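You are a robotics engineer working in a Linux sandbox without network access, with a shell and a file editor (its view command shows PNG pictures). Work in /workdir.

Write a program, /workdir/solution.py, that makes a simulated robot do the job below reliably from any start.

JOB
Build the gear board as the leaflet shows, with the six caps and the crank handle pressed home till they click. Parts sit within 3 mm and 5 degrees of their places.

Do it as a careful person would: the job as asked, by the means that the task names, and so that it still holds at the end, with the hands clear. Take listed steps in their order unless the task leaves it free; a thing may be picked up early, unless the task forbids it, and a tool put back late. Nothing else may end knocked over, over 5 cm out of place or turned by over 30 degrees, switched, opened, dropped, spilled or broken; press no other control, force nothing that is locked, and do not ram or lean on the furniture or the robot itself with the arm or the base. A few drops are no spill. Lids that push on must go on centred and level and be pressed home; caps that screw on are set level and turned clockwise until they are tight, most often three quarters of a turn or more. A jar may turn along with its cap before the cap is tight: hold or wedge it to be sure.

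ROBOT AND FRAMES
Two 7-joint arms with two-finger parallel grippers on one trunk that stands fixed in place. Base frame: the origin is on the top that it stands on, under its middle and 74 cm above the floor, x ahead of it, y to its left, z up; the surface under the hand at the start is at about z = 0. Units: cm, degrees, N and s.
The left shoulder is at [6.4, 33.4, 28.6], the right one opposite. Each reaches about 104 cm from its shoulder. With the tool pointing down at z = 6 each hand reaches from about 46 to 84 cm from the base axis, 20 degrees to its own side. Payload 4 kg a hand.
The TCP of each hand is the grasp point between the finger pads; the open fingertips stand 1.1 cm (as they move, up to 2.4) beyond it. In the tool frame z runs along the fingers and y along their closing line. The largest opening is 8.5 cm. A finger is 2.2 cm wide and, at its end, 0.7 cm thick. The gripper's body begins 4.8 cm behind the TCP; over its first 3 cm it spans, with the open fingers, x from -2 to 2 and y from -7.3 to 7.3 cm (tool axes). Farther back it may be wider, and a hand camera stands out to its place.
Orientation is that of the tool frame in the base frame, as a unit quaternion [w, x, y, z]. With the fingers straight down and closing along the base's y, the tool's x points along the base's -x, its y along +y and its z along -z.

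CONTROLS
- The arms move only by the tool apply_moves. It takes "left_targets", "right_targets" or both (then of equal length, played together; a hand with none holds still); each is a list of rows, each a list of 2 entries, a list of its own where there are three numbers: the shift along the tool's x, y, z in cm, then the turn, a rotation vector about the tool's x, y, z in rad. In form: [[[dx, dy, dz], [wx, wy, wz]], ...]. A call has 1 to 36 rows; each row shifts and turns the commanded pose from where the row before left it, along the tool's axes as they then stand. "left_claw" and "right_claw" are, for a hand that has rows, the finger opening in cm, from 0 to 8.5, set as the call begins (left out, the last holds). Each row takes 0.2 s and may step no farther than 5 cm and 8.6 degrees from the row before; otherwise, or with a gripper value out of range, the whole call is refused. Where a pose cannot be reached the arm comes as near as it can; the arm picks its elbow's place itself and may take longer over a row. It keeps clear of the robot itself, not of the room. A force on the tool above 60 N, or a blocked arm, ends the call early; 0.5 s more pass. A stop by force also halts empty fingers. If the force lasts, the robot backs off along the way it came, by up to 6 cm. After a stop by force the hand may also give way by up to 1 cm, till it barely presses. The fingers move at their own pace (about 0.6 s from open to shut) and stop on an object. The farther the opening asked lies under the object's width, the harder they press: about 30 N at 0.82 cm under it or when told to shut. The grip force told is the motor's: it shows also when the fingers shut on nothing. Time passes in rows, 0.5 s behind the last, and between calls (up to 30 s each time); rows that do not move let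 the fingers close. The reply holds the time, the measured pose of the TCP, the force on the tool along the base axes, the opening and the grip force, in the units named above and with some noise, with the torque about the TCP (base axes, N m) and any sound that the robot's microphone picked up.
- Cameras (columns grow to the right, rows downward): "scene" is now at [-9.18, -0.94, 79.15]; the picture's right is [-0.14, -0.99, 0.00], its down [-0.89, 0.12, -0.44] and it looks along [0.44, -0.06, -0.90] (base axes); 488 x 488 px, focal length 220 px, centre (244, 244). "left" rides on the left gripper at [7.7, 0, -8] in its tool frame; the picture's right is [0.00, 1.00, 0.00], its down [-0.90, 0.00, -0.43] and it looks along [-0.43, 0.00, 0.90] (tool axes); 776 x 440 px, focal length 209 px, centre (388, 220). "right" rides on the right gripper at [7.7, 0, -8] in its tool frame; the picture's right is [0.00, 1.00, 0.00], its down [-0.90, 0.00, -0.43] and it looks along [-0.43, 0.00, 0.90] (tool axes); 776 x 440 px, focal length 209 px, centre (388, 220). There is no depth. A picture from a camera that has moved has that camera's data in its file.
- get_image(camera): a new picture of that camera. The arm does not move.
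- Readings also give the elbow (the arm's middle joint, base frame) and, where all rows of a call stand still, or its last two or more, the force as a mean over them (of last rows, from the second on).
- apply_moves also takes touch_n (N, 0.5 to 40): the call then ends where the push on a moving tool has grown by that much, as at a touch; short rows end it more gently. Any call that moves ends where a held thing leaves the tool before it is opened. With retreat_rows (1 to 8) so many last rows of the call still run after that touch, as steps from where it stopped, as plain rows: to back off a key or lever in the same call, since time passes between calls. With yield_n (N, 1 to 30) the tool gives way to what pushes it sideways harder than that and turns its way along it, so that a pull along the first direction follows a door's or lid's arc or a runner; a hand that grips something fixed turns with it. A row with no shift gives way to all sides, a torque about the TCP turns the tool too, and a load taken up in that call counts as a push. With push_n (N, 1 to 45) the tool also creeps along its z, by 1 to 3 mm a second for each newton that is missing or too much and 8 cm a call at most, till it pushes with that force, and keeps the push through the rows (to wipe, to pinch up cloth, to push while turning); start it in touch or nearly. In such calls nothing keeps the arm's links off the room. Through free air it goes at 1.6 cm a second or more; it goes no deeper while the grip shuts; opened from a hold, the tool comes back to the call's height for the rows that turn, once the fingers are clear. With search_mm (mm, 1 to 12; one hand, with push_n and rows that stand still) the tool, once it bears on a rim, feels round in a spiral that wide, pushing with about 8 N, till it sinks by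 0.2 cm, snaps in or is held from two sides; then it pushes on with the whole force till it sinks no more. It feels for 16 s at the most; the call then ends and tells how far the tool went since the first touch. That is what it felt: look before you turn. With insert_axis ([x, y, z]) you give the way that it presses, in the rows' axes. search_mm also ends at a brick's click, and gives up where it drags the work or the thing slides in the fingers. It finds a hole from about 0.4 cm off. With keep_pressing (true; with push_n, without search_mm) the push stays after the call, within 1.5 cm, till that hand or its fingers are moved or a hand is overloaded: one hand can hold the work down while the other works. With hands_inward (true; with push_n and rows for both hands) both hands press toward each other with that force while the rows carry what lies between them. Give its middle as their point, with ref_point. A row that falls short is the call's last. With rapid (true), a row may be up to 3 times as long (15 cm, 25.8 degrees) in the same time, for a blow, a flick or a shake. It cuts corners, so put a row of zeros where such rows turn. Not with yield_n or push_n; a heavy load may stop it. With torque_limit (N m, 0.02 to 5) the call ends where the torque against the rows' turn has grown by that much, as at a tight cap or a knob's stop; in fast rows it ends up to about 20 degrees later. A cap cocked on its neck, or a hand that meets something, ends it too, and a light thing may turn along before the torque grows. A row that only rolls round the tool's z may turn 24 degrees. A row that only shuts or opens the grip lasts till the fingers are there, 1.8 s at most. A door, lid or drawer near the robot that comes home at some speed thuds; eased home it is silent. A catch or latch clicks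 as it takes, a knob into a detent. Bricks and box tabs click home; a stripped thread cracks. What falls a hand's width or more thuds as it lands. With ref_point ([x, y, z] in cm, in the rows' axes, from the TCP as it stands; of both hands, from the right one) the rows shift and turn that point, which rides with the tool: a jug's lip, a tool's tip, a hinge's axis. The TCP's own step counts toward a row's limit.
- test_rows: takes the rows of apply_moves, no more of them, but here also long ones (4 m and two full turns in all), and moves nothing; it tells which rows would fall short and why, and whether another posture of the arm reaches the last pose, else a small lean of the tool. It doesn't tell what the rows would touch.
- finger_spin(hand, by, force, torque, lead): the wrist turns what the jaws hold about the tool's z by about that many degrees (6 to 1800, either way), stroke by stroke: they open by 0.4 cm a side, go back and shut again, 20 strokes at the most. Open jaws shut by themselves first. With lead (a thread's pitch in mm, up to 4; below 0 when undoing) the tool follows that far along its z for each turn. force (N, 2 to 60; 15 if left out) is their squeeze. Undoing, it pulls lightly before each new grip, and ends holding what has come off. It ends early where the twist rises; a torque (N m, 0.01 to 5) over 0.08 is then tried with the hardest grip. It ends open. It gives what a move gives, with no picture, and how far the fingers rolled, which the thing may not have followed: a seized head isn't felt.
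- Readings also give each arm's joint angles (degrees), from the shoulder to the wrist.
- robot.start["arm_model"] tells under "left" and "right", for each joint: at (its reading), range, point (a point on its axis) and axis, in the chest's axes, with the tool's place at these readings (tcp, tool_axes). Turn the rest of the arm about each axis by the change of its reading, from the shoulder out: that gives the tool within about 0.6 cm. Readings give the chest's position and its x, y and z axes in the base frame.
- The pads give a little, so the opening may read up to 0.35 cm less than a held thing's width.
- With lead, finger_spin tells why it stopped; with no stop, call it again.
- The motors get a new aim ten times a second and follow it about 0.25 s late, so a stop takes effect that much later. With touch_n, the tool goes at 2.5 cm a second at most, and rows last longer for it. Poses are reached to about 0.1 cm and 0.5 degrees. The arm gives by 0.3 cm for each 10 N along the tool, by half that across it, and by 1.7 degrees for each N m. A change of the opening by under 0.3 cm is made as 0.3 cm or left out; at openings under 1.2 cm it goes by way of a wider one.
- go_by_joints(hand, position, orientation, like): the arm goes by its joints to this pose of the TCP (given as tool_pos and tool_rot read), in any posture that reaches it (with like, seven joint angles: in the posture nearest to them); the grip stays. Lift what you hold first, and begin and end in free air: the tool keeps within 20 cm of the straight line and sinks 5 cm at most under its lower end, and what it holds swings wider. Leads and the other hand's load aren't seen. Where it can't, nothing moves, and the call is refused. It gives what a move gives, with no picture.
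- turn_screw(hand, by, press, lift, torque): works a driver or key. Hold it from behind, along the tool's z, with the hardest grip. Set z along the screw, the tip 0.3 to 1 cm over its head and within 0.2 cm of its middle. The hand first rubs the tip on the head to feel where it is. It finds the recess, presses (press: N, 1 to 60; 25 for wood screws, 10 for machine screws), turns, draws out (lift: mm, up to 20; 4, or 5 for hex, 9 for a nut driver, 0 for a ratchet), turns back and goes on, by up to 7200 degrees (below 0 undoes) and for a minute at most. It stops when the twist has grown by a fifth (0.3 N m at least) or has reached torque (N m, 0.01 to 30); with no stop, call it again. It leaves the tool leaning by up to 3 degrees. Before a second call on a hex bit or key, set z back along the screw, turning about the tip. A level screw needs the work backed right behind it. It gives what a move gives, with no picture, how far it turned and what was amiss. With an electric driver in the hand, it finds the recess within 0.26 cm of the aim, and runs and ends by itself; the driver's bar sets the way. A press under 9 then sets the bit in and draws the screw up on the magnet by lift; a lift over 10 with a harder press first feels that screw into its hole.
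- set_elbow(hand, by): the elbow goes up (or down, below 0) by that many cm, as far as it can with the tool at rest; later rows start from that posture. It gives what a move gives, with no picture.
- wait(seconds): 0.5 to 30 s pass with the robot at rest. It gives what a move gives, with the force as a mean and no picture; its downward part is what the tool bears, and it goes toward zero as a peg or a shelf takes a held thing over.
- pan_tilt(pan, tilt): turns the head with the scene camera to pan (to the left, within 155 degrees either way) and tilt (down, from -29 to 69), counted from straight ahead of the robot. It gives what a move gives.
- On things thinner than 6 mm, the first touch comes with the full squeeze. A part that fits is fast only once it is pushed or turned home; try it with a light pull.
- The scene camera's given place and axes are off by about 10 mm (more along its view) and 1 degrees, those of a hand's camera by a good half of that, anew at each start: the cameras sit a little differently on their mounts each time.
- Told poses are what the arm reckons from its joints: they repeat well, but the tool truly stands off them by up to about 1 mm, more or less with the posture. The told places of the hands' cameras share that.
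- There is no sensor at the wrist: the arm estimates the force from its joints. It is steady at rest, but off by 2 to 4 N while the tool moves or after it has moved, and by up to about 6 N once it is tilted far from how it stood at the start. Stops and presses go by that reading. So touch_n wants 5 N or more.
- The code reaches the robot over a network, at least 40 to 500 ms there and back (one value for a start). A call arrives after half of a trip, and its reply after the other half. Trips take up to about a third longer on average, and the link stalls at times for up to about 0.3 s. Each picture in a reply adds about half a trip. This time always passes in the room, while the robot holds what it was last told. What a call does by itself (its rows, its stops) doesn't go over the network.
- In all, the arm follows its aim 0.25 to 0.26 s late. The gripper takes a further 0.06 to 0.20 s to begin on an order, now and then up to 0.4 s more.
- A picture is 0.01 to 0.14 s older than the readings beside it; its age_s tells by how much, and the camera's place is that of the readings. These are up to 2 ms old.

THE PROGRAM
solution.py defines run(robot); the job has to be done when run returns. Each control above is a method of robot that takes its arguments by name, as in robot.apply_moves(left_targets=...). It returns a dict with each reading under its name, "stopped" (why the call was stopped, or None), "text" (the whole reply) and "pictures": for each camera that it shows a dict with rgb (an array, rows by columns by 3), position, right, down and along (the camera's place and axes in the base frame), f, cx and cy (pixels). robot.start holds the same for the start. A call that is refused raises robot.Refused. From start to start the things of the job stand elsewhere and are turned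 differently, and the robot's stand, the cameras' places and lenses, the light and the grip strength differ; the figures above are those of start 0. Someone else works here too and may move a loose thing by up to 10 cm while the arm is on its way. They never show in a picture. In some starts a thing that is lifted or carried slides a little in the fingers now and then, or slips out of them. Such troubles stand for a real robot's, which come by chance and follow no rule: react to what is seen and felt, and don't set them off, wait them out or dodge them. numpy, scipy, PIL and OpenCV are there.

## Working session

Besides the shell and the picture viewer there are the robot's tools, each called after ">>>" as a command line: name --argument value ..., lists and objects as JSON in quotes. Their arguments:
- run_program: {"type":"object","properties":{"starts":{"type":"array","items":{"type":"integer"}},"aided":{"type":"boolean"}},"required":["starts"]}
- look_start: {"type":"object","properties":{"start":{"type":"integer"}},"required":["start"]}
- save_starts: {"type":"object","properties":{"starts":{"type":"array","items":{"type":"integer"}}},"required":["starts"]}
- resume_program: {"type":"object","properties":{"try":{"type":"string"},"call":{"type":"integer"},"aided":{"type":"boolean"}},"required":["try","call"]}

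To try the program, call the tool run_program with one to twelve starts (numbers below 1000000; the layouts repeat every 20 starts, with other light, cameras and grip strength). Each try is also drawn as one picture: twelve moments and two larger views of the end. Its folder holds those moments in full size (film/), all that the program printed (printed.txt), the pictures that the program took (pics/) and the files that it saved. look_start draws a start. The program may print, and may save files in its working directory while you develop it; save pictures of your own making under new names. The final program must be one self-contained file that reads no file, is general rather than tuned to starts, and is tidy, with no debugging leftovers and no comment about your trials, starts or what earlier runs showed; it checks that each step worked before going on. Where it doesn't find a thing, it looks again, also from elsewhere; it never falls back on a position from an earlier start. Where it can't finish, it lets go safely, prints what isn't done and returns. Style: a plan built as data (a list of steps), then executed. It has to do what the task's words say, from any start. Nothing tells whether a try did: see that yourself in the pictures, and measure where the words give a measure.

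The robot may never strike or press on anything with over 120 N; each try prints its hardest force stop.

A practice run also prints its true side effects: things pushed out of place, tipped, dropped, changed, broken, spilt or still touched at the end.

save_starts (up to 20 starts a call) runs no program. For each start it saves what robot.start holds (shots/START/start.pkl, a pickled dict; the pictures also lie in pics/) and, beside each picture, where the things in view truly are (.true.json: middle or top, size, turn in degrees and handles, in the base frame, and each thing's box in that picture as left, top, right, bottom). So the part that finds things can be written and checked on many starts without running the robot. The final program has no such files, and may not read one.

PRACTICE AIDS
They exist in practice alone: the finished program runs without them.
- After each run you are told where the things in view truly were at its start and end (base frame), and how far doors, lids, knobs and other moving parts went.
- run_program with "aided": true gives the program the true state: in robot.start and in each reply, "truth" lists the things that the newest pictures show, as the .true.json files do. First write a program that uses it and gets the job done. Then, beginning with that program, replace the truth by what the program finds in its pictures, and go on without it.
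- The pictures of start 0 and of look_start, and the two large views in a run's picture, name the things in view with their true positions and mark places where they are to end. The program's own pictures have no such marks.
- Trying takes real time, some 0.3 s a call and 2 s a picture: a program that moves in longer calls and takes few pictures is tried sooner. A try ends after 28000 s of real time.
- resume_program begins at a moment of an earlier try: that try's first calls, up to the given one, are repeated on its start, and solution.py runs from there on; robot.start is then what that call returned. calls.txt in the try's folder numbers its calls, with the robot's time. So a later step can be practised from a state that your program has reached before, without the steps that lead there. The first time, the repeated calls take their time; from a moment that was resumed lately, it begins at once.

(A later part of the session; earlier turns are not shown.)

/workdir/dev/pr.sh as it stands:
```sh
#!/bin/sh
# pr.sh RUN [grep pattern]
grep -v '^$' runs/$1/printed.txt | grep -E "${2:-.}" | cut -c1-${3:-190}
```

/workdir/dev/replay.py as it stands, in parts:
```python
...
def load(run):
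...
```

>>> run_program --starts '[25,26,27,28,29,30,31,32,33,34,35,36]' --aided true

```text
start 25: the program ran to its end; ended at 423 s after 190 calls; force stops 0; side effects: none; picture: runs/017_start25/film.png
truly, at the start (base frame, cm): gear board middle [26.4, -13.4, 3.0], turned -90.0 degrees; blue gear middle [35.3, 14.5, 1.7], turned -84.0 degrees; yellow gear middle [34.7, 25.6, 1.7], turned -47.0 degrees; green gear middle [36.0, -38.0, 1.7], turned -16.0 degrees; red gear middle [23.5, 12.2, 1.7], turned 27.0 degrees; purple gear middle [23.0, -37.7, 1.7], turned 58.0 degrees; orange gear middle [22.8, 23.8, 1.7], turned 101.0 degrees; peg cap middle [20.8, -45.5, 1.2], turned -135.0 degrees; peg cap middle [20.8, -51.3, 1.2], turned -135.0 degrees; peg cap middle [26.4, -45.5, 1.2], turned -135.0 degrees; peg cap middle [26.4, -51.3, 1.2], turned -135.0 degrees; peg cap middle [32.0, -45.5, 1.2], turned -135.0 degrees; peg cap middle [32.0, -51.3, 1.2], turned -135.0 degrees; crank handle middle [37.5, -51.0, 3.3], turned -135.0 degrees; leaflet middle [53.8, -13.4, 13.3], turned -91.0 degrees; grey cap tray middle [29.0, -44.0, 0.8], turned -90.0 degrees
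truly, at the end (base frame, cm): gear board middle [26.4, -13.4, 3.0], turned -90.0 degrees; blue gear middle [24.2, -3.7, 3.7], turned 173.0 degrees; yellow gear middle [28.8, -7.7, 3.7], turned -131.0 degrees; green gear middle [36.0, -38.0, 1.7], turned -16.0 degrees; red gear middle [23.5, 12.2, 1.7], turned 27.0 degrees; purple gear middle [23.0, -37.7, 1.7], turned 58.0 degrees; orange gear middle [22.8, 23.8, 1.7], turned 101.0 degrees; peg cap middle [20.8, -45.5, 1.2], turned -135.0 degrees; peg cap middle [20.8, -51.3, 1.2], turned -135.0 degrees; peg cap middle [26.4, -45.5, 1.2], turned -135.0 degrees; peg cap middle [26.4, -51.3, 1.2], turned -135.0 degrees; peg cap middle [32.0, -45.5, 1.2], turned -135.0 degrees; peg cap middle [32.0, -51.3, 1.2], turned -135.0 degrees; crank handle middle [37.5, -51.0, 3.3], turned -135.0 degrees; grey cap tray middle [29.0, -44.0, 0.8], turned -90.0 degrees; grey gear tray middle [28.8, 18.8, 0.7], turned -84.0 degrees

start 26: the program ran to its end; ended at 381 s after 188 calls; force stops 0; side effects: none; picture: runs/017_start26/film.png
truly, at the start (base frame, cm): gear board middle [30.0, -9.9, 3.0], turned -90.0 degrees; blue gear middle [36.7, 15.2, 1.7], turned -85.0 degrees; yellow gear middle [36.3, 26.4, 1.7], turned -48.0 degrees; green gear middle [39.5, -34.4, 1.7], turned -16.0 degrees; red gear middle [24.8, 13.2, 1.7], turned 26.0 degrees; purple gear middle [26.6, -34.2, 1.7], turned 58.0 degrees; orange gear middle [24.4, 24.8, 1.7], turned 100.0 degrees; peg cap middle [24.3, -41.9, 1.2], turned -135.0 degrees; peg cap middle [24.3, -47.7, 1.2], turned -135.0 degrees; peg cap middle [29.9, -41.9, 1.2], turned -135.0 degrees; peg cap middle [29.9, -47.7, 1.2], turned -135.0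 degrees; peg cap middle [35.5, -41.9, 1.2], turned -135.0 degrees; peg cap middle [35.5, -47.7, 1.2], turned -135.0 degrees; crank handle middle [41.0, -47.4, 3.3], turned -135.0 degrees; leaflet middle [57.0, -9.9, 13.3], turned -90.0 degrees; grey cap tray middle [32.5, -40.4, 0.8], turned -90.0 degrees
truly, at the end (base frame, cm): gear board middle [30.0, -9.9, 3.0], turned -90.0 degrees; blue gear middle [27.8, -0.1, 3.7], turned 171.0 degrees; yellow gear middle [46.4, -1.9, 2.2], turned -34.0 degrees; green gear middle [39.5, -34.4, 1.7], turned -16.0 degrees; red gear middle [24.8, 13.2, 1.7], turned 26.0 degrees; purple gear middle [26.6, -34.2, 1.7], turned 58.0 degrees; orange gear middle [24.4, 24.8, 1.7], turned 100.0 degrees; peg cap middle [24.3, -41.9, 1.2], turned -135.0 degrees; peg cap middle [24.3, -47.7, 1.2], turned -135.0 degrees; peg cap middle [29.9, -41.9, 1.2], turned -135.0 degrees; peg cap middle [29.9, -47.7, 1.2], turned -135.0 degrees; peg cap middle [35.5, -41.9, 1.2], turned -135.0 degrees; peg cap middle [35.5, -47.7, 1.2], turned -135.0 degrees; crank handle middle [41.0, -47.4, 3.3], turned -135.0 degrees; grey cap tray middle [32.5, -40.4, 0.8], turned -90.0 degrees; grey gear tray middle [30.3, 19.7, 0.7], turned -85.0 degrees

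start 27: the program ran to its end; ended at 281 s after 139 calls; force stops 0; side effects: none; picture: runs/017_start27/film.png
truly, at the start (base frame, cm): gear board middle [30.0, -9.9, 3.0], turned -90.0 degrees; blue gear middle [38.7, 16.8, 1.7], turned -90.0 degrees; yellow gear middle [39.2, 28.0, 1.7], turned -53.0 degrees; green gear middle [39.5, -34.4, 1.7], turned -16.0 degrees; red gear middle [26.6, 15.9, 1.7], turned 21.0 degrees; purple gear middle [26.6, -34.2, 1.7], turned 58.0 degrees; orange gear middle [27.2, 27.4, 1.7], turned 95.0 degrees; peg cap middle [24.3, -41.9, 1.2], turned -135.0 degrees; peg cap middle [24.3, -47.7, 1.2], turned -135.0 degrees; peg cap middle [29.9, -41.9, 1.2], turned -135.0 degrees; peg cap middle [29.9, -47.7, 1.2], turned -135.0 degrees; peg cap middle [35.5, -41.9, 1.2], turned -135.0 degrees; peg cap middle [35.5, -47.7, 1.2], turned -135.0 degrees; crank handle middle [41.0, -47.4, 3.3], turned -135.0 degrees; leaflet middle [57.0, -9.9, 13.3], turned -90.0 degrees; grey cap tray middle [32.5, -40.4, 0.8], turned -90.0 degrees
truly, at the end (base frame, cm): gear board middle [30.0, -9.9, 3.0], turned -90.0 degrees; blue gear middle [27.8, -0.1, 3.7], turned 171.0 degrees; yellow gear middle [32.3, -4.2, 3.7], turned 3.0 degrees; green gear middle [39.5, -34.4, 1.7], turned -16.0 degrees; red gear middle [26.6, 15.9, 1.7], turned 21.0 degrees; purple gear middle [26.6, -34.2, 1.7], turned 58.0 degrees; orange gear middle [27.2, 27.4, 1.7], turned 95.0 degrees; peg cap middle [24.3, -41.9, 1.2], turned -135.0 degrees; peg cap middle [24.3, -47.7, 1.2], turned -135.0 degrees; peg cap middle [29.9, -41.9, 1.2], turned -135.0 degrees; peg cap middle [29.9, -47.7, 1.2], turned -135.0 degrees; peg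 cap middle [35.5, -41.9, 1.2], turned -135.0 degrees; peg cap middle [35.5, -47.7, 1.2], turned -135.0 degrees; crank handle middle [41.0, -47.4, 3.3], turned -135.0 degrees; grey cap tray middle [32.5, -40.4, 0.8], turned -90.0 degrees; grey gear tray middle [32.7, 21.8, 0.7], turned -90.0 degrees

start 28: the program ran to its end; ended at 371 s after 162 calls; force stops 0; side effects: none; picture: runs/017_start28/film.png
truly, at the start (base frame, cm): gear board middle [30.0, -17.0, 3.0], turned -90.0 degrees; blue gear middle [37.9, 9.7, 1.7], turned -89.0 degrees; yellow gear middle [38.2, 20.9, 1.7], turned -52.0 degrees; green gear middle [39.5, -41.5, 1.7], turned -16.0 degrees; red gear middle [25.9, 8.5, 1.7], turned 22.0 degrees; purple gear middle [26.6, -41.3, 1.7], turned 58.0 degrees; orange gear middle [26.2, 20.1, 1.7], turned 96.0 degrees; peg cap middle [24.3, -49.0, 1.2], turned -135.0 degrees; peg cap middle [24.3, -54.8, 1.2], turned -135.0 degrees; peg cap middle [29.9, -49.0, 1.2], turned -135.0 degrees; peg cap middle [29.9, -54.8, 1.2], turned -135.0 degrees; peg cap middle [35.5, -49.0, 1.2], turned -135.0 degrees; peg cap middle [35.5, -54.8, 1.2], turned -135.0 degrees; crank handle middle [41.0, -54.5, 3.3], turned -135.0 degrees; leaflet middle [57.0, -17.0, 13.3], turned -90.0 degrees; grey cap tray middle [32.5, -47.5, 0.8], turned -90.0 degrees
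truly, at the end (base frame, cm): gear board middle [30.0, -17.0, 3.0], turned -90.0 degrees; blue gear middle [27.8, -7.2, 3.7], turned 170.0 degrees; yellow gear middle [32.3, -11.3, 3.7], turned -175.0 degrees; green gear middle [39.5, -41.5, 1.7], turned -16.0 degrees; red gear middle [25.9, 8.7, 1.7], turned 22.0 degrees; purple gear middle [26.6, -41.3, 1.7], turned 58.0 degrees; orange gear middle [26.1, 20.3, 1.7], turned 96.0 degrees; peg cap middle [24.3, -49.0, 1.2], turned -135.0 degrees; peg cap middle [24.3, -54.8, 1.2], turned -135.0 degrees; peg cap middle [29.9, -49.0, 1.2], turned -135.0 degrees; peg cap middle [29.9, -54.8, 1.2], turned -135.0 degrees; peg cap middle [35.5, -49.0, 1.2], turned -135.0 degrees; peg cap middle [35.5, -54.8, 1.2], turned -135.0 degrees; crank handle middle [41.0, -54.5, 3.3], turned -135.0 degrees; grey cap tray middle [32.5, -47.5, 0.8], turned -90.0 degrees; grey gear tray middle [31.7, 14.8, 0.7], turned -89.0 degrees

start 29: the program ran to its end; ended at 510 s after 247 calls; force stops 0; side effects: none; picture: runs/017_start29/film.png
truly, at the start (base frame, cm): gear board middle [30.0, 11.3, 3.0], turned -90.0 degrees; blue gear middle [38.5, 36.9, 1.7], turned -90.0 degrees; yellow gear middle [39.0, 48.1, 1.7], turned -53.0 degrees; green gear middle [39.5, -13.2, 1.7], turned -16.0 degrees; red gear middle [26.5, 35.9, 1.7], turned 21.0 degrees; purple gear middle [26.6, -13.0, 1.7], turned 58.0 degrees; orange gear middle [27.0, 47.4, 1.7], turned 95.0 degrees; peg cap middle [24.3, -20.7, 1.2], turned -135.0 degrees; peg cap middle [24.3, -26.5, 1.2], turned -135.0 degrees; peg cap middle [29.9, -20.7, 1.2], turned -135.0 degrees; peg cap middle [29.9, -26.5, 1.2], turned -135.0 degrees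; peg cap middle [35.5, -20.7, 1.2], turned -135.0 degrees; peg cap middle [35.5, -26.5, 1.2], turned -135.0 degrees; crank handle middle [41.0, -26.2, 3.3], turned -135.0 degrees; leaflet middle [57.4, 11.2, 13.3], turned -90.0 degrees; grey cap tray middle [32.5, -19.2, 0.8], turned -90.0 degrees
truly, at the end (base frame, cm): gear board middle [30.0, 11.3, 3.0], turned -90.0 degrees; blue gear middle [27.8, 21.2, 3.7], turned 169.0 degrees; yellow gear middle [34.0, 24.7, 4.0], turned -25.0 degrees; green gear middle [39.5, -13.2, 1.7], turned -16.0 degrees; red gear middle [26.5, 35.9, 1.7], turned 21.0 degrees; purple gear middle [26.6, -13.0, 1.7], turned 58.0 degrees; orange gear middle [27.0, 47.4, 1.7], turned 95.0 degrees; peg cap middle [24.3, -20.7, 1.2], turned -135.0 degrees; peg cap middle [24.3, -26.5, 1.2], turned -135.0 degrees; peg cap middle [29.9, -20.7, 1.2], turned -135.0 degrees; peg cap middle [29.9, -26.5, 1.2], turned -135.0 degrees; peg cap middle [35.5, -20.7, 1.2], turned -135.0 degrees; peg cap middle [35.5, -26.5, 1.2], turned -135.0 degrees; crank handle middle [41.0, -26.2, 3.3], turned -135.0 degrees; grey gear tray middle [32.5, 41.9, 0.7], turned -90.0 degrees; grey cap tray middle [32.5, -19.2, 0.8], turned -90.0 degrees

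start 30: the program ran to its end; ended at 304 s after 141 calls; force stops 0; side effects: none; picture: runs/017_start30/film.png
truly, at the start (base frame, cm): gear board middle [26.4, -20.5, 3.0], turned -90.0 degrees; blue gear middle [33.1, 5.8, 1.7], turned -84.0 degrees; yellow gear middle [32.4, 17.0, 1.7], turned -47.0 degrees; green gear middle [36.0, -45.0, 1.7], turned -16.0 degrees; red gear middle [21.2, 3.7, 1.7], turned 27.0 degrees; purple gear middle [23.0, -44.8, 1.7], turned 58.0 degrees; orange gear middle [20.6, 15.2, 1.7], turned 101.0 degrees; peg cap middle [20.8, -52.5, 1.2], turned -135.0 degrees; peg cap middle [20.8, -58.3, 1.2], turned -135.0 degrees; peg cap middle [26.4, -52.5, 1.2], turned -135.0 degrees; peg cap middle [26.4, -58.3, 1.2], turned -135.0 degrees; peg cap middle [32.0, -52.5, 1.2], turned -135.0 degrees; peg cap middle [32.0, -58.3, 1.2], turned -135.0 degrees; crank handle middle [37.5, -58.0, 3.3], turned -135.0 degrees; leaflet middle [53.1, -19.5, 13.3], turned -92.0 degrees; grey gear tray middle [26.6, 10.2, 0.7], turned -84.0 degrees
truly, at the end (base frame, cm): gear board middle [26.4, -20.5, 3.0], turned -90.0 degrees; blue gear middle [24.2, -10.7, 3.7], turned 170.0 degrees; yellow gear middle [28.8, -14.8, 3.7], turned -86.0 degrees; green gear middle [36.0, -45.0, 1.7], turned -16.0 degrees; red gear middle [21.2, 3.7, 1.7], turned 27.0 degrees; purple gear middle [23.0, -44.8, 1.7], turned 58.0 degrees; orange gear middle [20.6, 15.2, 1.7], turned 101.0 degrees; peg cap middle [20.8, -52.5, 1.2], turned -135.0 degrees; peg cap middle [20.8, -58.3, 1.2], turned -135.0 degrees; peg cap middle [26.4, -52.5, 1.2], turned -135.0 degrees; peg cap middle [26.4, -58.3, 1.2], turned -135.0 degrees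; peg cap middle [32.0, -52.5, 1.2], turned -135.0 degrees; peg cap middle [32.0, -58.3, 1.2], turned -135.0 degrees; crank handle middle [37.5, -58.0, 3.3], turned -135.0 degrees; grey cap tray middle [29.0, -51.0, 0.8], turned -90.0 degrees; grey gear tray middle [26.6, 10.2, 0.7], turned -84.0 degrees
truly, parts that move: swing speed dial turns from 0 (shut) to 120 (open) degrees: 0 at the start, 0 to 0 on the way, 0 at the end

start 31: the program ran to its end; ended at 283 s after 144 calls; force stops 0; side effects: none; picture: runs/017_start31/film.png
truly, at the start (base frame, cm): gear board middle [30.0, 11.3, 3.0], turned -90.0 degrees; blue gear middle [38.1, 37.5, 1.7], turned -88.0 degrees; yellow gear middle [38.1, 48.7, 1.7], turned -51.0 degrees; green gear middle [39.5, -13.2, 1.7], turned -16.0 degrees; red gear middle [26.1, 36.0, 1.7], turned 23.0 degrees; purple gear middle [26.6, -13.0, 1.7], turned 58.0 degrees; orange gear middle [26.2, 47.6, 1.7], turned 97.0 degrees; peg cap middle [24.3, -20.7, 1.2], turned -135.0 degrees; peg cap middle [24.3, -26.5, 1.2], turned -135.0 degrees; peg cap middle [29.9, -20.7, 1.2], turned -135.0 degrees; peg cap middle [29.9, -26.5, 1.2], turned -135.0 degrees; peg cap middle [35.5, -20.7, 1.2], turned -135.0 degrees; peg cap middle [35.5, -26.5, 1.2], turned -135.0 degrees; crank handle middle [41.0, -26.2, 3.3], turned -135.0 degrees; leaflet middle [57.0, 11.3, 13.3], turned -90.0 degrees; grey cap tray middle [32.5, -19.2, 0.8], turned -90.0 degrees
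truly, at the end (base frame, cm): gear board middle [30.0, 11.3, 3.0], turned -90.0 degrees; blue gear middle [27.8, 21.1, 3.7], turned 172.0 degrees; yellow gear middle [32.3, 17.0, 3.7], turned 3.0 degrees; green gear middle [39.5, -13.2, 1.7], turned -16.0 degrees; red gear middle [26.1, 36.0, 1.7], turned 23.0 degrees; purple gear middle [26.6, -13.0, 1.7], turned 58.0 degrees; orange gear middle [26.2, 47.6, 1.7], turned 97.0 degrees; peg cap middle [24.3, -20.7, 1.2], turned -135.0 degrees; peg cap middle [24.3, -26.5, 1.2], turned -135.0 degrees; peg cap middle [29.9, -20.7, 1.2], turned -135.0 degrees; peg cap middle [29.9, -26.5, 1.2], turned -135.0 degrees; peg cap middle [35.5, -20.7, 1.2], turned -135.0 degrees; peg cap middle [35.5, -26.5, 1.2], turned -135.0 degrees; crank handle middle [41.0, -26.2, 3.3], turned -135.0 degrees; grey gear tray middle [31.9, 42.2, 0.7], turned -88.0 degrees; grey cap tray middle [32.5, -19.2, 0.8], turned -90.0 degrees

start 32: the program ran to its end; ended at 293 s after 141 calls; force stops 0; side effects: none; picture: runs/017_start32/film.png
truly, at the start (base frame, cm): gear board middle [30.0, 11.3, 3.0], turned -90.0 degrees; blue gear middle [37.8, 39.1, 1.7], turned -80.0 degrees; yellow gear middle [36.3, 50.2, 1.7], turned -43.0 degrees; green gear middle [39.5, -13.2, 1.7], turned -16.0 degrees; red gear middle [26.1, 36.0, 1.7], turned 31.0 degrees; purple gear middle [26.6, -13.0, 1.7], turned 58.0 degrees; orange gear middle [24.6, 47.4, 1.7], turned 105.0 degrees; peg cap middle [24.3, -20.7, 1.2], turned -135.0 degrees; peg cap middle [24.3, -26.5, 1.2], turned -135.0 degrees; peg cap middle [29.9, -20.7, 1.2], turned -135.0 degrees; peg cap middle [29.9, -26.5, 1.2], turned -135.0 degrees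; peg cap middle [35.5, -20.7, 1.2], turned -135.0 degrees; peg cap middle [35.5, -26.5, 1.2], turned -135.0 degrees; crank handle middle [41.0, -26.2, 3.3], turned -135.0 degrees; leaflet middle [57.0, 11.3, 13.3], turned -90.0 degrees; grey cap tray middle [32.5, -19.2, 0.8], turned -90.0 degrees
truly, at the end (base frame, cm): gear board middle [30.0, 11.3, 3.0], turned -90.0 degrees; blue gear middle [27.7, 21.1, 3.7], turned 170.0 degrees; yellow gear middle [32.3, 17.1, 3.7], turned -175.0 degrees; green gear middle [39.5, -13.2, 1.7], turned -16.0 degrees; red gear middle [26.1, 36.0, 1.7], turned 31.0 degrees; purple gear middle [26.6, -13.0, 1.7], turned 58.0 degrees; orange gear middle [24.6, 47.4, 1.7], turned 105.0 degrees; peg cap middle [24.3, -20.7, 1.2], turned -135.0 degrees; peg cap middle [24.3, -26.5, 1.2], turned -135.0 degrees; peg cap middle [29.9, -20.7, 1.2], turned -135.0 degrees; peg cap middle [29.9, -26.5, 1.2], turned -135.0 degrees; peg cap middle [35.5, -20.7, 1.2], turned -135.0 degrees; peg cap middle [35.5, -26.5, 1.2], turned -135.0 degrees; crank handle middle [41.0, -26.2, 3.3], turned -135.0 degrees; grey gear tray middle [31.0, 42.9, 0.7], turned -80.0 degrees; grey cap tray middle [32.5, -19.2, 0.8], turned -90.0 degrees

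start 33: the program ran to its end; ended at 373 s after 158 calls; force stops 0; side effects: none; picture: runs/017_start33/film.png
truly, at the start (base frame, cm): gear board middle [26.4, -20.5, 3.0], turned -90.0 degrees; blue gear middle [34.8, 5.1, 1.7], turned -88.0 degrees; yellow gear middle [34.9, 16.4, 1.7], turned -51.0 degrees; green gear middle [36.0, -45.0, 1.7], turned -16.0 degrees; red gear middle [22.8, 3.7, 1.7], turned 23.0 degrees; purple gear middle [23.0, -44.8, 1.7], turned 58.0 degrees; orange gear middle [22.9, 15.3, 1.7], turned 97.0 degrees; peg cap middle [26.4, -52.5, 1.2], turned -135.0 degrees; peg cap middle [26.4, -58.3, 1.2], turned -135.0 degrees; peg cap middle [32.0, -52.5, 1.2], turned -135.0 degrees; peg cap middle [32.0, -58.3, 1.2], turned -135.0 degrees; crank handle middle [37.5, -58.0, 3.3], turned -135.0 degrees; leaflet middle [53.5, -20.5, 13.3], turned -90.0 degrees; grey cap tray middle [29.0, -51.0, 0.8], turned -90.0 degrees; grey gear tray middle [28.6, 9.9, 0.7], turned -88.0 degrees
truly, at the end (base frame, cm): gear board middle [26.4, -20.5, 3.0], turned -90.0 degrees; blue gear middle [24.2, -10.7, 3.7], turned 170.0 degrees; yellow gear middle [28.7, -14.8, 3.7], turned -85.0 degrees; green gear middle [36.0, -45.0, 1.7], turned -16.0 degrees; red gear middle [22.5, 3.5, 1.7], turned 23.0 degrees; purple gear middle [23.0, -44.8, 1.7], turned 58.0 degrees; orange gear middle [22.6, 15.1, 1.7], turned 97.0 degrees; peg cap middle [20.8, -52.5, 1.2], turned -135.0 degrees; peg cap middle [20.8, -58.3, 1.2], turned -135.0 degrees; peg cap middle [26.4, -52.5, 1.2], turned -135.0 degrees; peg cap middle [26.4, -58.3, 1.2], turned -135.0 degrees; peg cap middle [32.0, -52.5, 1.2], turned -135.0 degrees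; peg cap middle [32.0, -58.3, 1.2], turned -135.0 degrees; crank handle middle [37.5, -58.0, 3.3], turned -135.0 degrees; grey cap tray middle [29.0, -51.0, 0.8], turned -90.0 degrees; grey gear tray middle [28.3, 9.8, 0.7], turned -88.0 degrees
truly, parts that move: swing speed dial turns from 0 (shut) to 120 (open) degrees: 0 at the start, 0 to 0 on the way, 0 at the end

start 34: the program ran to its end; ended at 326 s after 136 calls; force stops 0; side effects: none; picture: runs/017_start34/film.png
truly, at the start (base frame, cm): gear board middle [30.0, -9.9, 3.0], turned -90.0 degrees; blue gear middle [36.8, 17.6, 1.7], turned -84.0 degrees; yellow gear middle [36.2, 28.8, 1.7], turned -47.0 degrees; green gear middle [39.5, -34.4, 1.7], turned -16.0 degrees; red gear middle [25.0, 15.4, 1.7], turned 27.0 degrees; purple gear middle [26.6, -34.2, 1.7], turned 58.0 degrees; orange gear middle [24.3, 27.0, 1.7], turned 101.0 degrees; peg cap middle [24.3, -41.9, 1.2], turned -135.0 degrees; peg cap middle [24.3, -47.7, 1.2], turned -135.0 degrees; peg cap middle [29.9, -41.9, 1.2], turned -135.0 degrees; peg cap middle [29.9, -47.7, 1.2], turned -135.0 degrees; peg cap middle [35.5, -41.9, 1.2], turned -135.0 degrees; peg cap middle [35.5, -47.7, 1.2], turned -135.0 degrees; crank handle middle [41.0, -47.4, 3.3], turned -135.0 degrees; leaflet middle [57.4, -8.0, 13.3], turned -90.0 degrees; grey cap tray middle [32.5, -40.4, 0.8], turned -90.0 degrees
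truly, at the end (base frame, cm): gear board middle [30.0, -9.9, 3.0], turned -90.0 degrees; blue gear middle [27.8, -0.1, 3.7], turned 170.0 degrees; yellow gear middle [32.3, -4.2, 3.7], turned -131.0 degrees; green gear middle [39.5, -34.4, 1.7], turned -16.0 degrees; red gear middle [25.0, 15.4, 1.7], turned 27.0 degrees; purple gear middle [26.6, -34.2, 1.7], turned 58.0 degrees; orange gear middle [24.3, 27.0, 1.7], turned 101.0 degrees; peg cap middle [24.3, -41.9, 1.2], turned -135.0 degrees; peg cap middle [24.3, -47.7, 1.2], turned -135.0 degrees; peg cap middle [29.9, -41.9, 1.2], turned -135.0 degrees; peg cap middle [29.9, -47.7, 1.2], turned -135.0 degrees; peg cap middle [35.5, -41.9, 1.2], turned -135.0 degrees; peg cap middle [35.5, -47.7, 1.2], turned -135.0 degrees; crank handle middle [41.0, -47.4, 3.3], turned -135.0 degrees; grey cap tray middle [32.5, -40.4, 0.8], turned -90.0 degrees; grey gear tray middle [30.4, 22.0, 0.7], turned -84.0 degrees

start 35: the program ran to its end; ended at 374 s after 179 calls; force stops 0; side effects: none; picture: runs/017_start35/film.png
truly, at the start (base frame, cm): gear board middle [30.0, -9.9, 3.0], turned -90.0 degrees; blue gear middle [39.0, 19.4, 1.7], turned -78.0 degrees; yellow gear middle [37.2, 30.5, 1.7], turned -41.0 degrees; green gear middle [39.5, -34.4, 1.7], turned -16.0 degrees; red gear middle [27.5, 15.9, 1.7], turned 33.0 degrees; purple gear middle [26.6, -34.2, 1.7], turned 58.0 degrees; orange gear middle [25.6, 27.3, 1.7], turned 107.0 degrees; peg cap middle [24.3, -41.9, 1.2], turned -135.0 degrees; peg cap middle [24.3, -47.7, 1.2], turned -135.0 degrees; peg cap middle [29.9, -41.9, 1.2], turned -135.0 degrees; peg cap middle [29.9, -47.7, 1.2], turned -135.0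 degrees; peg cap middle [35.5, -41.9, 1.2], turned -135.0 degrees; peg cap middle [35.5, -47.7, 1.2], turned -135.0 degrees; crank handle middle [41.0, -47.4, 3.3], turned -135.0 degrees; leaflet middle [57.0, -9.7, 13.3], turned -87.0 degrees; grey cap tray middle [32.5, -40.4, 0.8], turned -90.0 degrees
truly, at the end (base frame, cm): gear board middle [21.1, -8.9, 3.0], turned -76.0 degrees; blue gear middle [16.7, 0.1, 3.7], turned -176.0 degrees; yellow gear middle [22.0, -2.8, 3.7], turned -72.0 degrees; green gear middle [39.5, -34.4, 1.7], turned -16.0 degrees; red gear middle [27.5, 15.9, 1.7], turned 33.0 degrees; purple gear middle [26.6, -34.2, 1.7], turned 58.0 degrees; orange gear middle [25.6, 27.3, 1.7], turned 107.0 degrees; peg cap middle [24.3, -41.9, 1.2], turned -135.0 degrees; peg cap middle [24.3, -47.7, 1.2], turned -135.0 degrees; peg cap middle [29.9, -41.9, 1.2], turned -135.0 degrees; peg cap middle [29.9, -47.7, 1.2], turned -135.0 degrees; peg cap middle [35.5, -41.9, 1.2], turned -135.0 degrees; peg cap middle [35.5, -47.7, 1.2], turned -135.0 degrees; crank handle middle [41.0, -47.4, 3.3], turned -135.0 degrees; grey cap tray middle [32.5, -40.4, 0.8], turned -90.0 degrees; grey gear tray middle [32.1, 23.1, 0.7], turned -78.0 degrees

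start 36: the program ran to its end; ended at 328 s after 137 calls; force stops 0; side effects: none; picture: runs/017_start36/film.png
truly, at the start (base frame, cm): gear board middle [30.0, 11.3, 3.0], turned -90.0 degrees; blue gear middle [38.3, 37.7, 1.7], turned -85.0 degrees; yellow gear middle [37.8, 48.9, 1.7], turned -48.0 degrees; green gear middle [39.5, -13.2, 1.7], turned -16.0 degrees; red gear middle [26.4, 35.7, 1.7], turned 26.0 degrees; purple gear middle [26.6, -13.0, 1.7], turned 58.0 degrees; orange gear middle [25.9, 47.3, 1.7], turned 100.0 degrees; peg cap middle [24.3, -20.7, 1.2], turned -135.0 degrees; peg cap middle [24.3, -26.5, 1.2], turned -135.0 degrees; peg cap middle [29.9, -20.7, 1.2], turned -135.0 degrees; peg cap middle [29.9, -26.5, 1.2], turned -135.0 degrees; peg cap middle [35.5, -20.7, 1.2], turned -135.0 degrees; peg cap middle [35.5, -26.5, 1.2], turned -135.0 degrees; crank handle middle [41.0, -26.2, 3.3], turned -135.0 degrees; grey cap tray middle [32.5, -19.2, 0.8], turned -90.0 degrees; leaflet middle [57.0, 11.3, 13.3], turned -90.0 degrees
truly, at the end (base frame, cm): gear board middle [30.0, 11.3, 3.0], turned -90.0 degrees; blue gear middle [27.8, 21.1, 3.7], turned 170.0 degrees; yellow gear middle [32.3, 17.1, 3.7], turned -175.0 degrees; green gear middle [39.5, -13.2, 1.7], turned -16.0 degrees; red gear middle [26.4, 35.7, 1.7], turned 26.0 degrees; purple gear middle [26.6, -13.0, 1.7], turned 58.0 degrees; orange gear middle [25.9, 47.3, 1.7], turned 100.0 degrees; peg cap middle [24.3, -20.7, 1.2], turned -135.0 degrees; peg cap middle [24.3, -26.5, 1.2], turned -135.0 degrees; peg cap middle [29.9, -20.7, 1.2], turned -135.0 degrees; peg cap middle [29.9, -26.5, 1.2], turned -135.0 degrees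; peg cap middle [35.5, -20.7, 1.2], turned -135.0 degrees; peg cap middle [35.5, -26.5, 1.2], turned -135.0 degrees; crank handle middle [41.0, -26.2, 3.3], turned -135.0 degrees; grey gear tray middle [31.9, 42.2, 0.7], turned -85.0 degrees; grey cap tray middle [32.5, -19.2, 0.8], turned -90.0 degrees
```

```bash
cd /workdir && for s in 25 26 27 28 29 30 31 32 33 34 35 36; do echo "== $s"; dev/pr.sh 017_start$s '^[a-zA-Z]' 200 | grep -v 'dropped$' | grep -v 'is built' | sed 's/array//g' | uniq -c; done
```

```text
== 25
      1 DROP blue gear 0.93 [25.08 -2.29] [([25.9, -1.3, 5.8], 34)]
      1 fit yellow gear: the yellow gear is no longer where it was
      1 DROP yellow gear 0.57 [31.94  3.52] [([31.3, 12.4, 2.2], 121)]
== 26
      1 DROP blue gear 0.59 [31.45  6.09] [([31.4, 6.7, 3.4], 17)]
      1 DROP yellow gear 0.93 [32.63 -1.99] [([46.4, -1.9, 2.2], 97)]
      6 fit yellow gear: neither hand can take the yellow gear to its place
      1 DEAD fit yellow gear has failed 7 times
== 27
      1 DROP blue gear 0.26 [35.81 12.35] [([35.9, 12.9, 2.4], 9)]
      1 DROP yellow gear 0.6 [35.05  8.58] [([35.2, 8.3, 2.0], 20)]
== 28
      1 DROP blue gear 0.19 [35.89  6.46] [([35.9, 6.6, 2.3], 8)]
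      1 DROP yellow gear 0.67 [34.29 -0.67] [([28.9, 1.1, 1.8], 121)]
== 29
      1 DROP blue gear 0.76 [30.4  24.93] [([30.4, 25.0, 3.6], 1)]
      1 DROP yellow gear 0.98 [32.47 17.7 ] [([34.0, 24.7, 4.0], 126)]
      6 fit yellow gear: the fingers missed the yellow gear
      1 DEAD fit yellow gear has failed 7 times
== 30
      1 DROP blue gear 0.5 [28.72 -2.36] [([27.9, 0.4, 2.5], 11)]
      1 DROP yellow gear 0.29 [31.38  7.89] [([31.4, 7.8, 1.7], 0)]
== 31
      1 DROP blue gear 0.93 [28.53 22.23] [([29.3, 23.7, 5.7], 33)]
      1 DROP yellow gear 0.68 [34.23 27.22] [([35.4, 29.2, 2.4], 38)]
== 32
      1 DROP blue gear 0.2 [35.68 35.45] [([35.7, 36.0, 2.3], 8)]
      1 DROP yellow gear 0.49 [34.33 33.88] [([35.2, 34.1, 2.3], 16)]
== 33
      1 DROP blue gear 0.76 [26.8  -6.86] [([26.8, -6.9, 3.6], 1)]
      1 DROP yellow gear 0.92 [ 29.29 -12.26] [([37.1, -10.7, 1.7], 126)]
== 34
      1 DROP blue gear 0.54 [31.98  8.12] [([31.7, 9.0, 3.1], 10)]
      1 DROP yellow gear 0.15 [35.66 24.04] [([35.7, 24.0, 1.7], 0)]
== 35
      1 DROP blue gear 0.32 [35.53 13.26] [([35.2, 13.7, 2.5], 11)]
      1 fit blue gear: the board is not where it was
      3 fit blue gear: neither hand can take the blue gear to its place
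      1 DROP yellow gear 0.18 [34.53 24.61] [([34.4, 24.5, 1.7], 0)]
== 36
      1 DROP blue gear 0.7 [30.94 26.12] [([30.9, 26.2, 3.6], 0)]
      1 DROP yellow gear 0.18 [36.79 43.12] [([36.8, 43.2, 1.7], 0)]
```

```bash
cd /workdir && dev/pr.sh 017_start35 . 200 | head -50; cat dev/ev.py
```

```text
[16 34] calib left 0.9 [ 8.26 -0.24 -7.95] [30.02 -9.9   0.14] -0.14
[31 73] calib right 0.9 [ 7.93 -0.21 -8.44] [29.94 -9.9   0.09] -0.05
[35 83] survey [ 30.92 -40.9 ] ['gre 40,-34,0.4,0', 'pur 27,-34,0.4,0', 'cap 24,-42,0.4,0', 'cap 24,-48,0.4,0', 'cap 35,-42,0.4,0', 'cap 30,-42,0.4,0', 'cap 30,-48,0.4,0', 'cap 36,-48,0.4,0', 'cra 41,
[40 92] survey [30.97 21.1 ] ['gre 40,-34,0.4,0', 'pur 27,-34,0.4,0', 'cap 24,-42,0.4,0', 'cap 24,-48,0.4,0', 'cap 35,-42,0.4,0', 'cap 30,-42,0.4,0', 'cap 30,-48,0.4,0', 'cap 36,-48,0.4,0', 'cra 41,-4
[47 111] TOOK blue gear left 0.8 [ 39.  20. 100.  15.] -> [28. -0. 23. 15.] 2.52 err [-0.01  0.07  0.  ] 0.1 tilt 0
DROP blue gear 0.32 [35.53 13.26] [([35.2, 13.7, 2.5], 11)]
fit blue gear: dropped
fit blue gear: the board is not where it was
[61 135]   placed blue gear None False
[63 138]   placed blue gear None False
[73 156] examine blue gear [35.5  13.73  1.  ] ('blue gear', array([35.25, 13.66,  2.07]), array([ 0.04, -0.18, -0.98]), 'err [ 0.1  -0.28 -1.71] 0.2 tilt 11')
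[73 156] survey [32.75  7.23] ['gre 40,-34,0.4,0', 'pur 27,-34,0.4,0', 'cap 24,-42,0.4,0', 'cap 24,-48,0.4,0', 'cap 35,-42,0.4,0', 'cap 30,-42,0.4,0', 'cap 30,-48,0.4,0', 'cap 36,-48,0.4,0', 'cra 41,-
[79 169] examine blue gear [35.27 13.55  1.48] ('blue gear', array([35.24, 13.64,  2.07]), array([ 0.04, -0.18, -0.98]), 'err [ 0.09 -0.29 -1.71] 0.2 tilt 11')
fit blue gear: neither hand can take the blue gear to its place
[83 179]   placed blue gear None False
[85 182]   placed blue gear None False
[91 192] examine blue gear [35.27 13.53  1.48] ('blue gear', array([35.24, 13.64,  2.08]), array([ 0.04, -0.18, -0.98]), 'err [ 0.09 -0.29 -1.69] 0.2 tilt 11')
fit blue gear: neither hand can take the blue gear to its place
[95 203]   placed blue gear None False
[97 205]   placed blue gear None False
[103 216] examine blue gear [35.27 13.53  1.49] ('blue gear', array([35.3 , 13.48,  1.12]), array([-0.04,  0.18,  0.98]), 'err [ 0.05  0.02 -0.11] 0.2 tilt 11')
fit blue gear: neither hand can take the blue gear to its place
[107 226]   placed blue gear None False
[109 228]   placed blue gear None False
[116 244] TOOK blue gear left 1.0 [35. 14. 84. 27.] -> [17. -0. 27. 20.] 2.52 err [-0.05  0.04 -0.01] 0.0 tilt 11
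[120 253]   aim held [-0.15 -0.02  0.16] rot [-0.1 -0.3 -0.1] m 0.94 board m 0.99 n 79 d [0. 0.] z 0.01 err [ 0.08 -0.1  -0.23] 0.1 tilt 1
[124 264]   insert [0.02,0.05,3.8,] 5[,0.07,-0.09,-0.19]
[125 264]   aim held [ 0.05 -0.02 -0.07] rot [-0.7  0.3 -0.3] m 0.82 board m 0.92 n 84 d [-0.03 -0.02] z -0.02 err [-0.02 -0.13 -0.1 ] 0.1 tilt 0
[129 270]   placed blue gear [ 0.01 -0.06  0.  ] 0.2 err [ 0.01 -0.08 -0.01] -0.1 tilt 0 False
[136 288] TOOK yellow gear left 0.5 [37. 31. 53. 20.] -> [22. -3. 38. 20.] 2.52 err [0.03 0.01 0.  ] -0.2 tilt 0
DROP yellow gear 0.18 [34.53 24.61] [([34.4, 24.5, 1.7], 0)]
fit yellow gear: dropped
[144 301]   placed yellow gear None False
[146 303]   placed yellow gear None False
[156 325] examine yellow gear [34.38 24.47  0.5 ] ('yellow gear', array([34.39, 24.51,  0.4 ]), array([0., 0., 1.]), 'err [-0.01  0.01  0.  ] 0.1 tilt 0')
[156 325] survey [34.63 24.72] ['gre 40,-34,0.4,0', 'pur 27,-34,0.4,0', 'cap 24,-42,0.4,0', 'cap 24,-48,0.4,0', 'cap 35,-42,0.4,0', 'cap 30,-42,0.4,0', 'cap 30,-48,0.4,0', 'cap 36,-48,0.4,0', 'cra 41,
[163 340] TOOK yellow gear left 0.5 [35. 25. 33. 20.] -> [22. -3. 50. 20.] 2.52 err [ 0.02 -0.03  0.  ] 0.2 tilt 0
[167 348]   aim held [-0.01 -0.04  0.08] rot [ 0.2  0.5 -0. ] m 0.87 board m 0.93 n 252 d [-0.02 -0.02] z -0.02 err [ 0.05 -0.1  -0.12] -0.3 tilt 0
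[171 360]   insert [-0.03,-0.07,3.78] 5[-0.05,-0.01,-0.03]
[172 360]   aim held [-0.03  0.01  0.03] rot [ 0.1 -0.9 -0.5] m 0.17 board m 0.90 n 235 d [-0.    0.04] z -0.05 err [ 0.02 -0.03 -0.11] 0.7 tilt 1
[176 366]   placed yellow gear [ 0.03 -0.04  0.51] 0.4 err [ 0.12 -0.03  0.5 ] 0.6 tilt 0 False
The gear board is built.
[179 374] cpu 30
import sys,glob,pickle,numpy as np
np.set_printoptions(precision=1,suppress=True,linewidth=200)
for d in sorted(glob.glob(f'runs/{sys.argv[1]}_start*')):
    L=pickle.load(open(d+'/log.pkl','rb')); first={};last={};at={}; fmax=0
    for i,(n,kw,r) in enumerate(L):
        for t in r.get('truth') or []:
            if any(w in t['name'] for w in ('leaflet','tray','board')): first.setdefault(t['name'],t); last[t['name']]=t; at[t['name']]=i
        for h in ('left','right'):
            if r.get(h+'_ft_force') is not None: fmax=max(fmax,np.linalg.norm(r[h+'_ft_force']))
    print(d[5:],{n.split()[-2 if 'tray' in n else -1]:(round(float(np.linalg.norm(np.subtract(first[n]['centre'],last[n]['centre']))),1),at[n]) for n in first},'F',round(fmax),len(L))
    for i,(n,kw,r) in enumerate(L):
        if 'left the tool' in (r.get('stopped') or ''):
            h='left' if 'left_targets' in kw else 'right'; print('   slip',i,L[i-1][2].get(h+'_tool_pos'),r[h+'_tool_pos'],len(kw[h+'_targets']),r.get('heard'))
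```

```bash
cd /workdir && cat > dev/mv.py <<'E'
import sys,glob,pickle,numpy as np,os
np.set_printoptions(precision=1,suppress=True,linewidth=200)
for d in sorted(glob.glob(f'runs/{sys.argv[1]}_start*')):
    if not os.path.exists(d+'/log.pkl'): continue
    L=pickle.load(open(d+'/log.pkl','rb')); last={}; lasti={}; taken=set()
    for i,(n,kw,r) in enumerate(L):
        for t in r.get('truth') or []:
            nm=t['name']
            if nm=='peg cap': continue
            if nm in last:
                dd=np.subtract(t['centre'],last[nm]['centre']); 
                held=any(min(x[2].get('left_width',9),x[2].get('right_width',9))<3 for x in L[max(0,lasti[nm]-1):i+1])
                if np.linalg.norm(dd[:2])>1.5 and abs(dd[2])<.15 and (not held or 'gear' not in nm or 'board' in nm or 'tray' in nm):
                    F=max(np.linalg.norm(x[2].get(h+'_ft_force',[0])) for x in L[lasti[nm]:i+1] for h in('left','right'))
                    zs=min(x[2].get(h+'_tool_pos',[0,0,99])[2] for x in L[lasti[nm]:i+1] for h in('left','right'))
                    print(d[5:],nm,f'calls {lasti[nm]}-{i}',last[nm]['centre'],'d',dd[:2],'turn',round((t['yaw']-last[nm]['yaw']+180)%360-180),'Fmax',round(F),'zmin',round(zs,1))
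            last[nm]=t; lasti[nm]=i
E
python3 dev/mv.py '0*' | grep -v '^01[56]' | cut -c1-170; python3 - <<'E'
import pickle,numpy as np
L=pickle.load(open('/workdir/runs/017_start35/log.pkl','rb'))
for i in range(43,56):
    n,kw,r=L[i]; print(i,n,r.get('time_s'),r.get('left_tool_pos'),r.get('left_ft_force'),r.get('stopped'),[t['centre'] for t in r.get('truth') or [] if 'board' in t['name']])
E
```

```text
008_start0 leaflet calls 139-142 [57.0, -9.9, 13.3] d [-0.7 19.3] turn 5 Fmax 2 zmin 13.3
009_start2 orange gear calls 149-150 [24.8, 47.0, 1.7] d [ 1.6 -9.8] turn 1 Fmax 4 zmin 6.2
011_start3 crank handle calls 350-351 [34.0, -54.5, 10.3] d [ 5.6 27.7] turn 178 Fmax 4 zmin 12.9
011_start3 crank handle calls 351-352 [39.6, -26.8, 10.2] d [-21.2  20.3] turn 172 Fmax 4 zmin 12.9
012_start0 crank handle calls 356-357 [40.4, -47.4, 10.3] d [-8.4 25.2] turn -179 Fmax 2 zmin 12.9
012_start1 crank handle calls 346-347 [37.5, -58.0, 10.2] d [-5.2 25.4] turn 176 Fmax 4 zmin 13.0
012_start1 crank handle calls 347-348 [32.3, -32.6, 10.3] d [-10.7  22.4] turn 174 Fmax 4 zmin 13.0
013_start2 crank handle calls 336-337 [40.9, -26.2, 10.3] d [-15.6  47.8] turn -97 Fmax 3 zmin 13.0
013_start4 crank handle calls 342-343 [40.9, -54.5, 10.3] d [-8.5 26.1] turn -179 Fmax 4 zmin 12.9
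013_start4 crank handle calls 343-344 [32.4, -28.4, 10.2] d [-7.  21.8] turn 157 Fmax 4 zmin 12.9
013_start5 red gear calls 126-127 [23.5, 12.2, 1.7] d [8.1 2.6] turn 3 Fmax 2 zmin 5.8
013_start5 crank handle calls 377-378 [37.5, -50.9, 10.3] d [-6.5 26.2] turn -179 Fmax 3 zmin 12.8
013_start6 yellow gear calls 79-80 [36.3, 26.4, 1.7] d [-6.4 -4.6] turn 3 Fmax 4 zmin 6.3
014_start11 crank handle calls 368-369 [41.0, -26.2, 10.3] d [-9.6 28.2] turn -172 Fmax 3 zmin 12.9
014_start11 crank handle calls 369-370 [31.4, 2.0, 10.3] d [-6.4 19.6] turn 115 Fmax 2 zmin 12.8
014_start12 crank handle calls 332-333 [41.1, -26.3, 10.3] d [-15.9  48. ] turn -94 Fmax 3 zmin 13.0
014_start13 crank handle calls 393-394 [37.5, -58.1, 10.3] d [-5.1 25.4] turn 176 Fmax 3 zmin 12.9
014_start14 red gear calls 108-109 [25.0, 15.4, 1.7] d [9.  3.9] turn 1 Fmax 5 zmin 6.4
014_start14 crank handle calls 357-358 [32.0, -21.2, 10.4] d [-6.7 21.6] turn 144 Fmax 4 zmin 12.9
014_start6 crank handle calls 347-348 [41.0, -47.6, 10.3] d [-9.  26.4] turn -178 Fmax 3 zmin 13.0
014_start7 crank handle calls 335-336 [41.0, -47.4, 10.3] d [-8.8 25.2] turn -179 Fmax 2 zmin 12.8
014_start7 crank handle calls 336-337 [32.2, -22.2, 10.3] d [-7.2 22.5] turn 158 Fmax 2 zmin 12.9
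014_start8 red gear calls 130-131 [25.9, 8.5, 1.7] d [4.7 3.1] turn -1 Fmax 2 zmin 6.2
014_start8 crank handle calls 377-378 [41.0, -54.4, 10.2] d [-9. 26.] turn 167 Fmax 3 zmin 13.0
014_start8 crank handle calls 378-379 [32.0, -28.4, 10.2] d [-7.  21.7] turn 157 Fmax 2 zmin 13.0
014_start9 green gear calls 87-88 [39.5, -13.2, 1.7] d [-6.  -1.8] turn -2 Fmax 3 zmin 6.3
014_start9 crank handle calls 349-350 [41.0, -26.3, 10.3] d [-15.8  47.9] turn -94 Fmax 4 zmin 13.1
017_start25 yellow gear calls 91-92 [34.7, 25.6, 1.7] d [ 1.5 -6.9] turn 3 Fmax 3 zmin 6.3
017_start35 gear board calls 53-54 [30.0, -9.9, 3.0] d [-8.9  1. ] turn 14 Fmax 2 zmin 11.5
43 apply_moves 101.0 [39.06, 19.61, 11.69] [1.5, 1.8, 0.0] None [[30.0, -9.9, 3.0]]
44 apply_moves 104.1 [39.05, 19.7, 6.39] [2.0, -0.3, 0.7] None [[30.0, -9.9, 3.0]]
45 get_image None None None None [[30.0, -9.9, 3.0]]
46 apply_moves 109.0 [39.16, 19.67, 4.31] [2.9, 0.2, 0.3] None [[30.0, -9.9, 3.0]]
47 apply_moves 110.7 [39.18, 19.67, 4.33] [2.8, 0.4, 0.5] None [[30.0, -9.9, 3.0]]
48 apply_moves 112.7 [39.28, 19.71, 11.58] [2.6, 0.0, 0.0] None [[30.0, -9.9, 3.0]]
49 apply_moves 114.6 [35.45, 13.49, 11.47] [1.4, 1.4, 0.4] None [[30.0, -9.9, 3.0]]
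50 apply_moves 116.8 [35.46, 13.5, 11.47] [1.4, 1.1, 1.0] None [[30.0, -9.9, 3.0]]
51 get_image None None None None [[30.0, -9.9, 3.0]]
52 apply_moves 118.4 [35.46, 13.5, 11.47] [1.5, 1.3, 1.0] None [[30.0, -9.9, 3.0]]
53 apply_moves 119.7 [35.46, 13.5, 11.47] [1.4, 1.2, 1.1] None [[30.0, -9.9, 3.0]]
54 apply_moves 121.9 [32.74, 7.21, 11.59] [0.8, -1.0, 1.5] None [[21.1, -8.9, 3.0]]
55 get_image None None None None [[21.1, -8.9, 3.0]]
```

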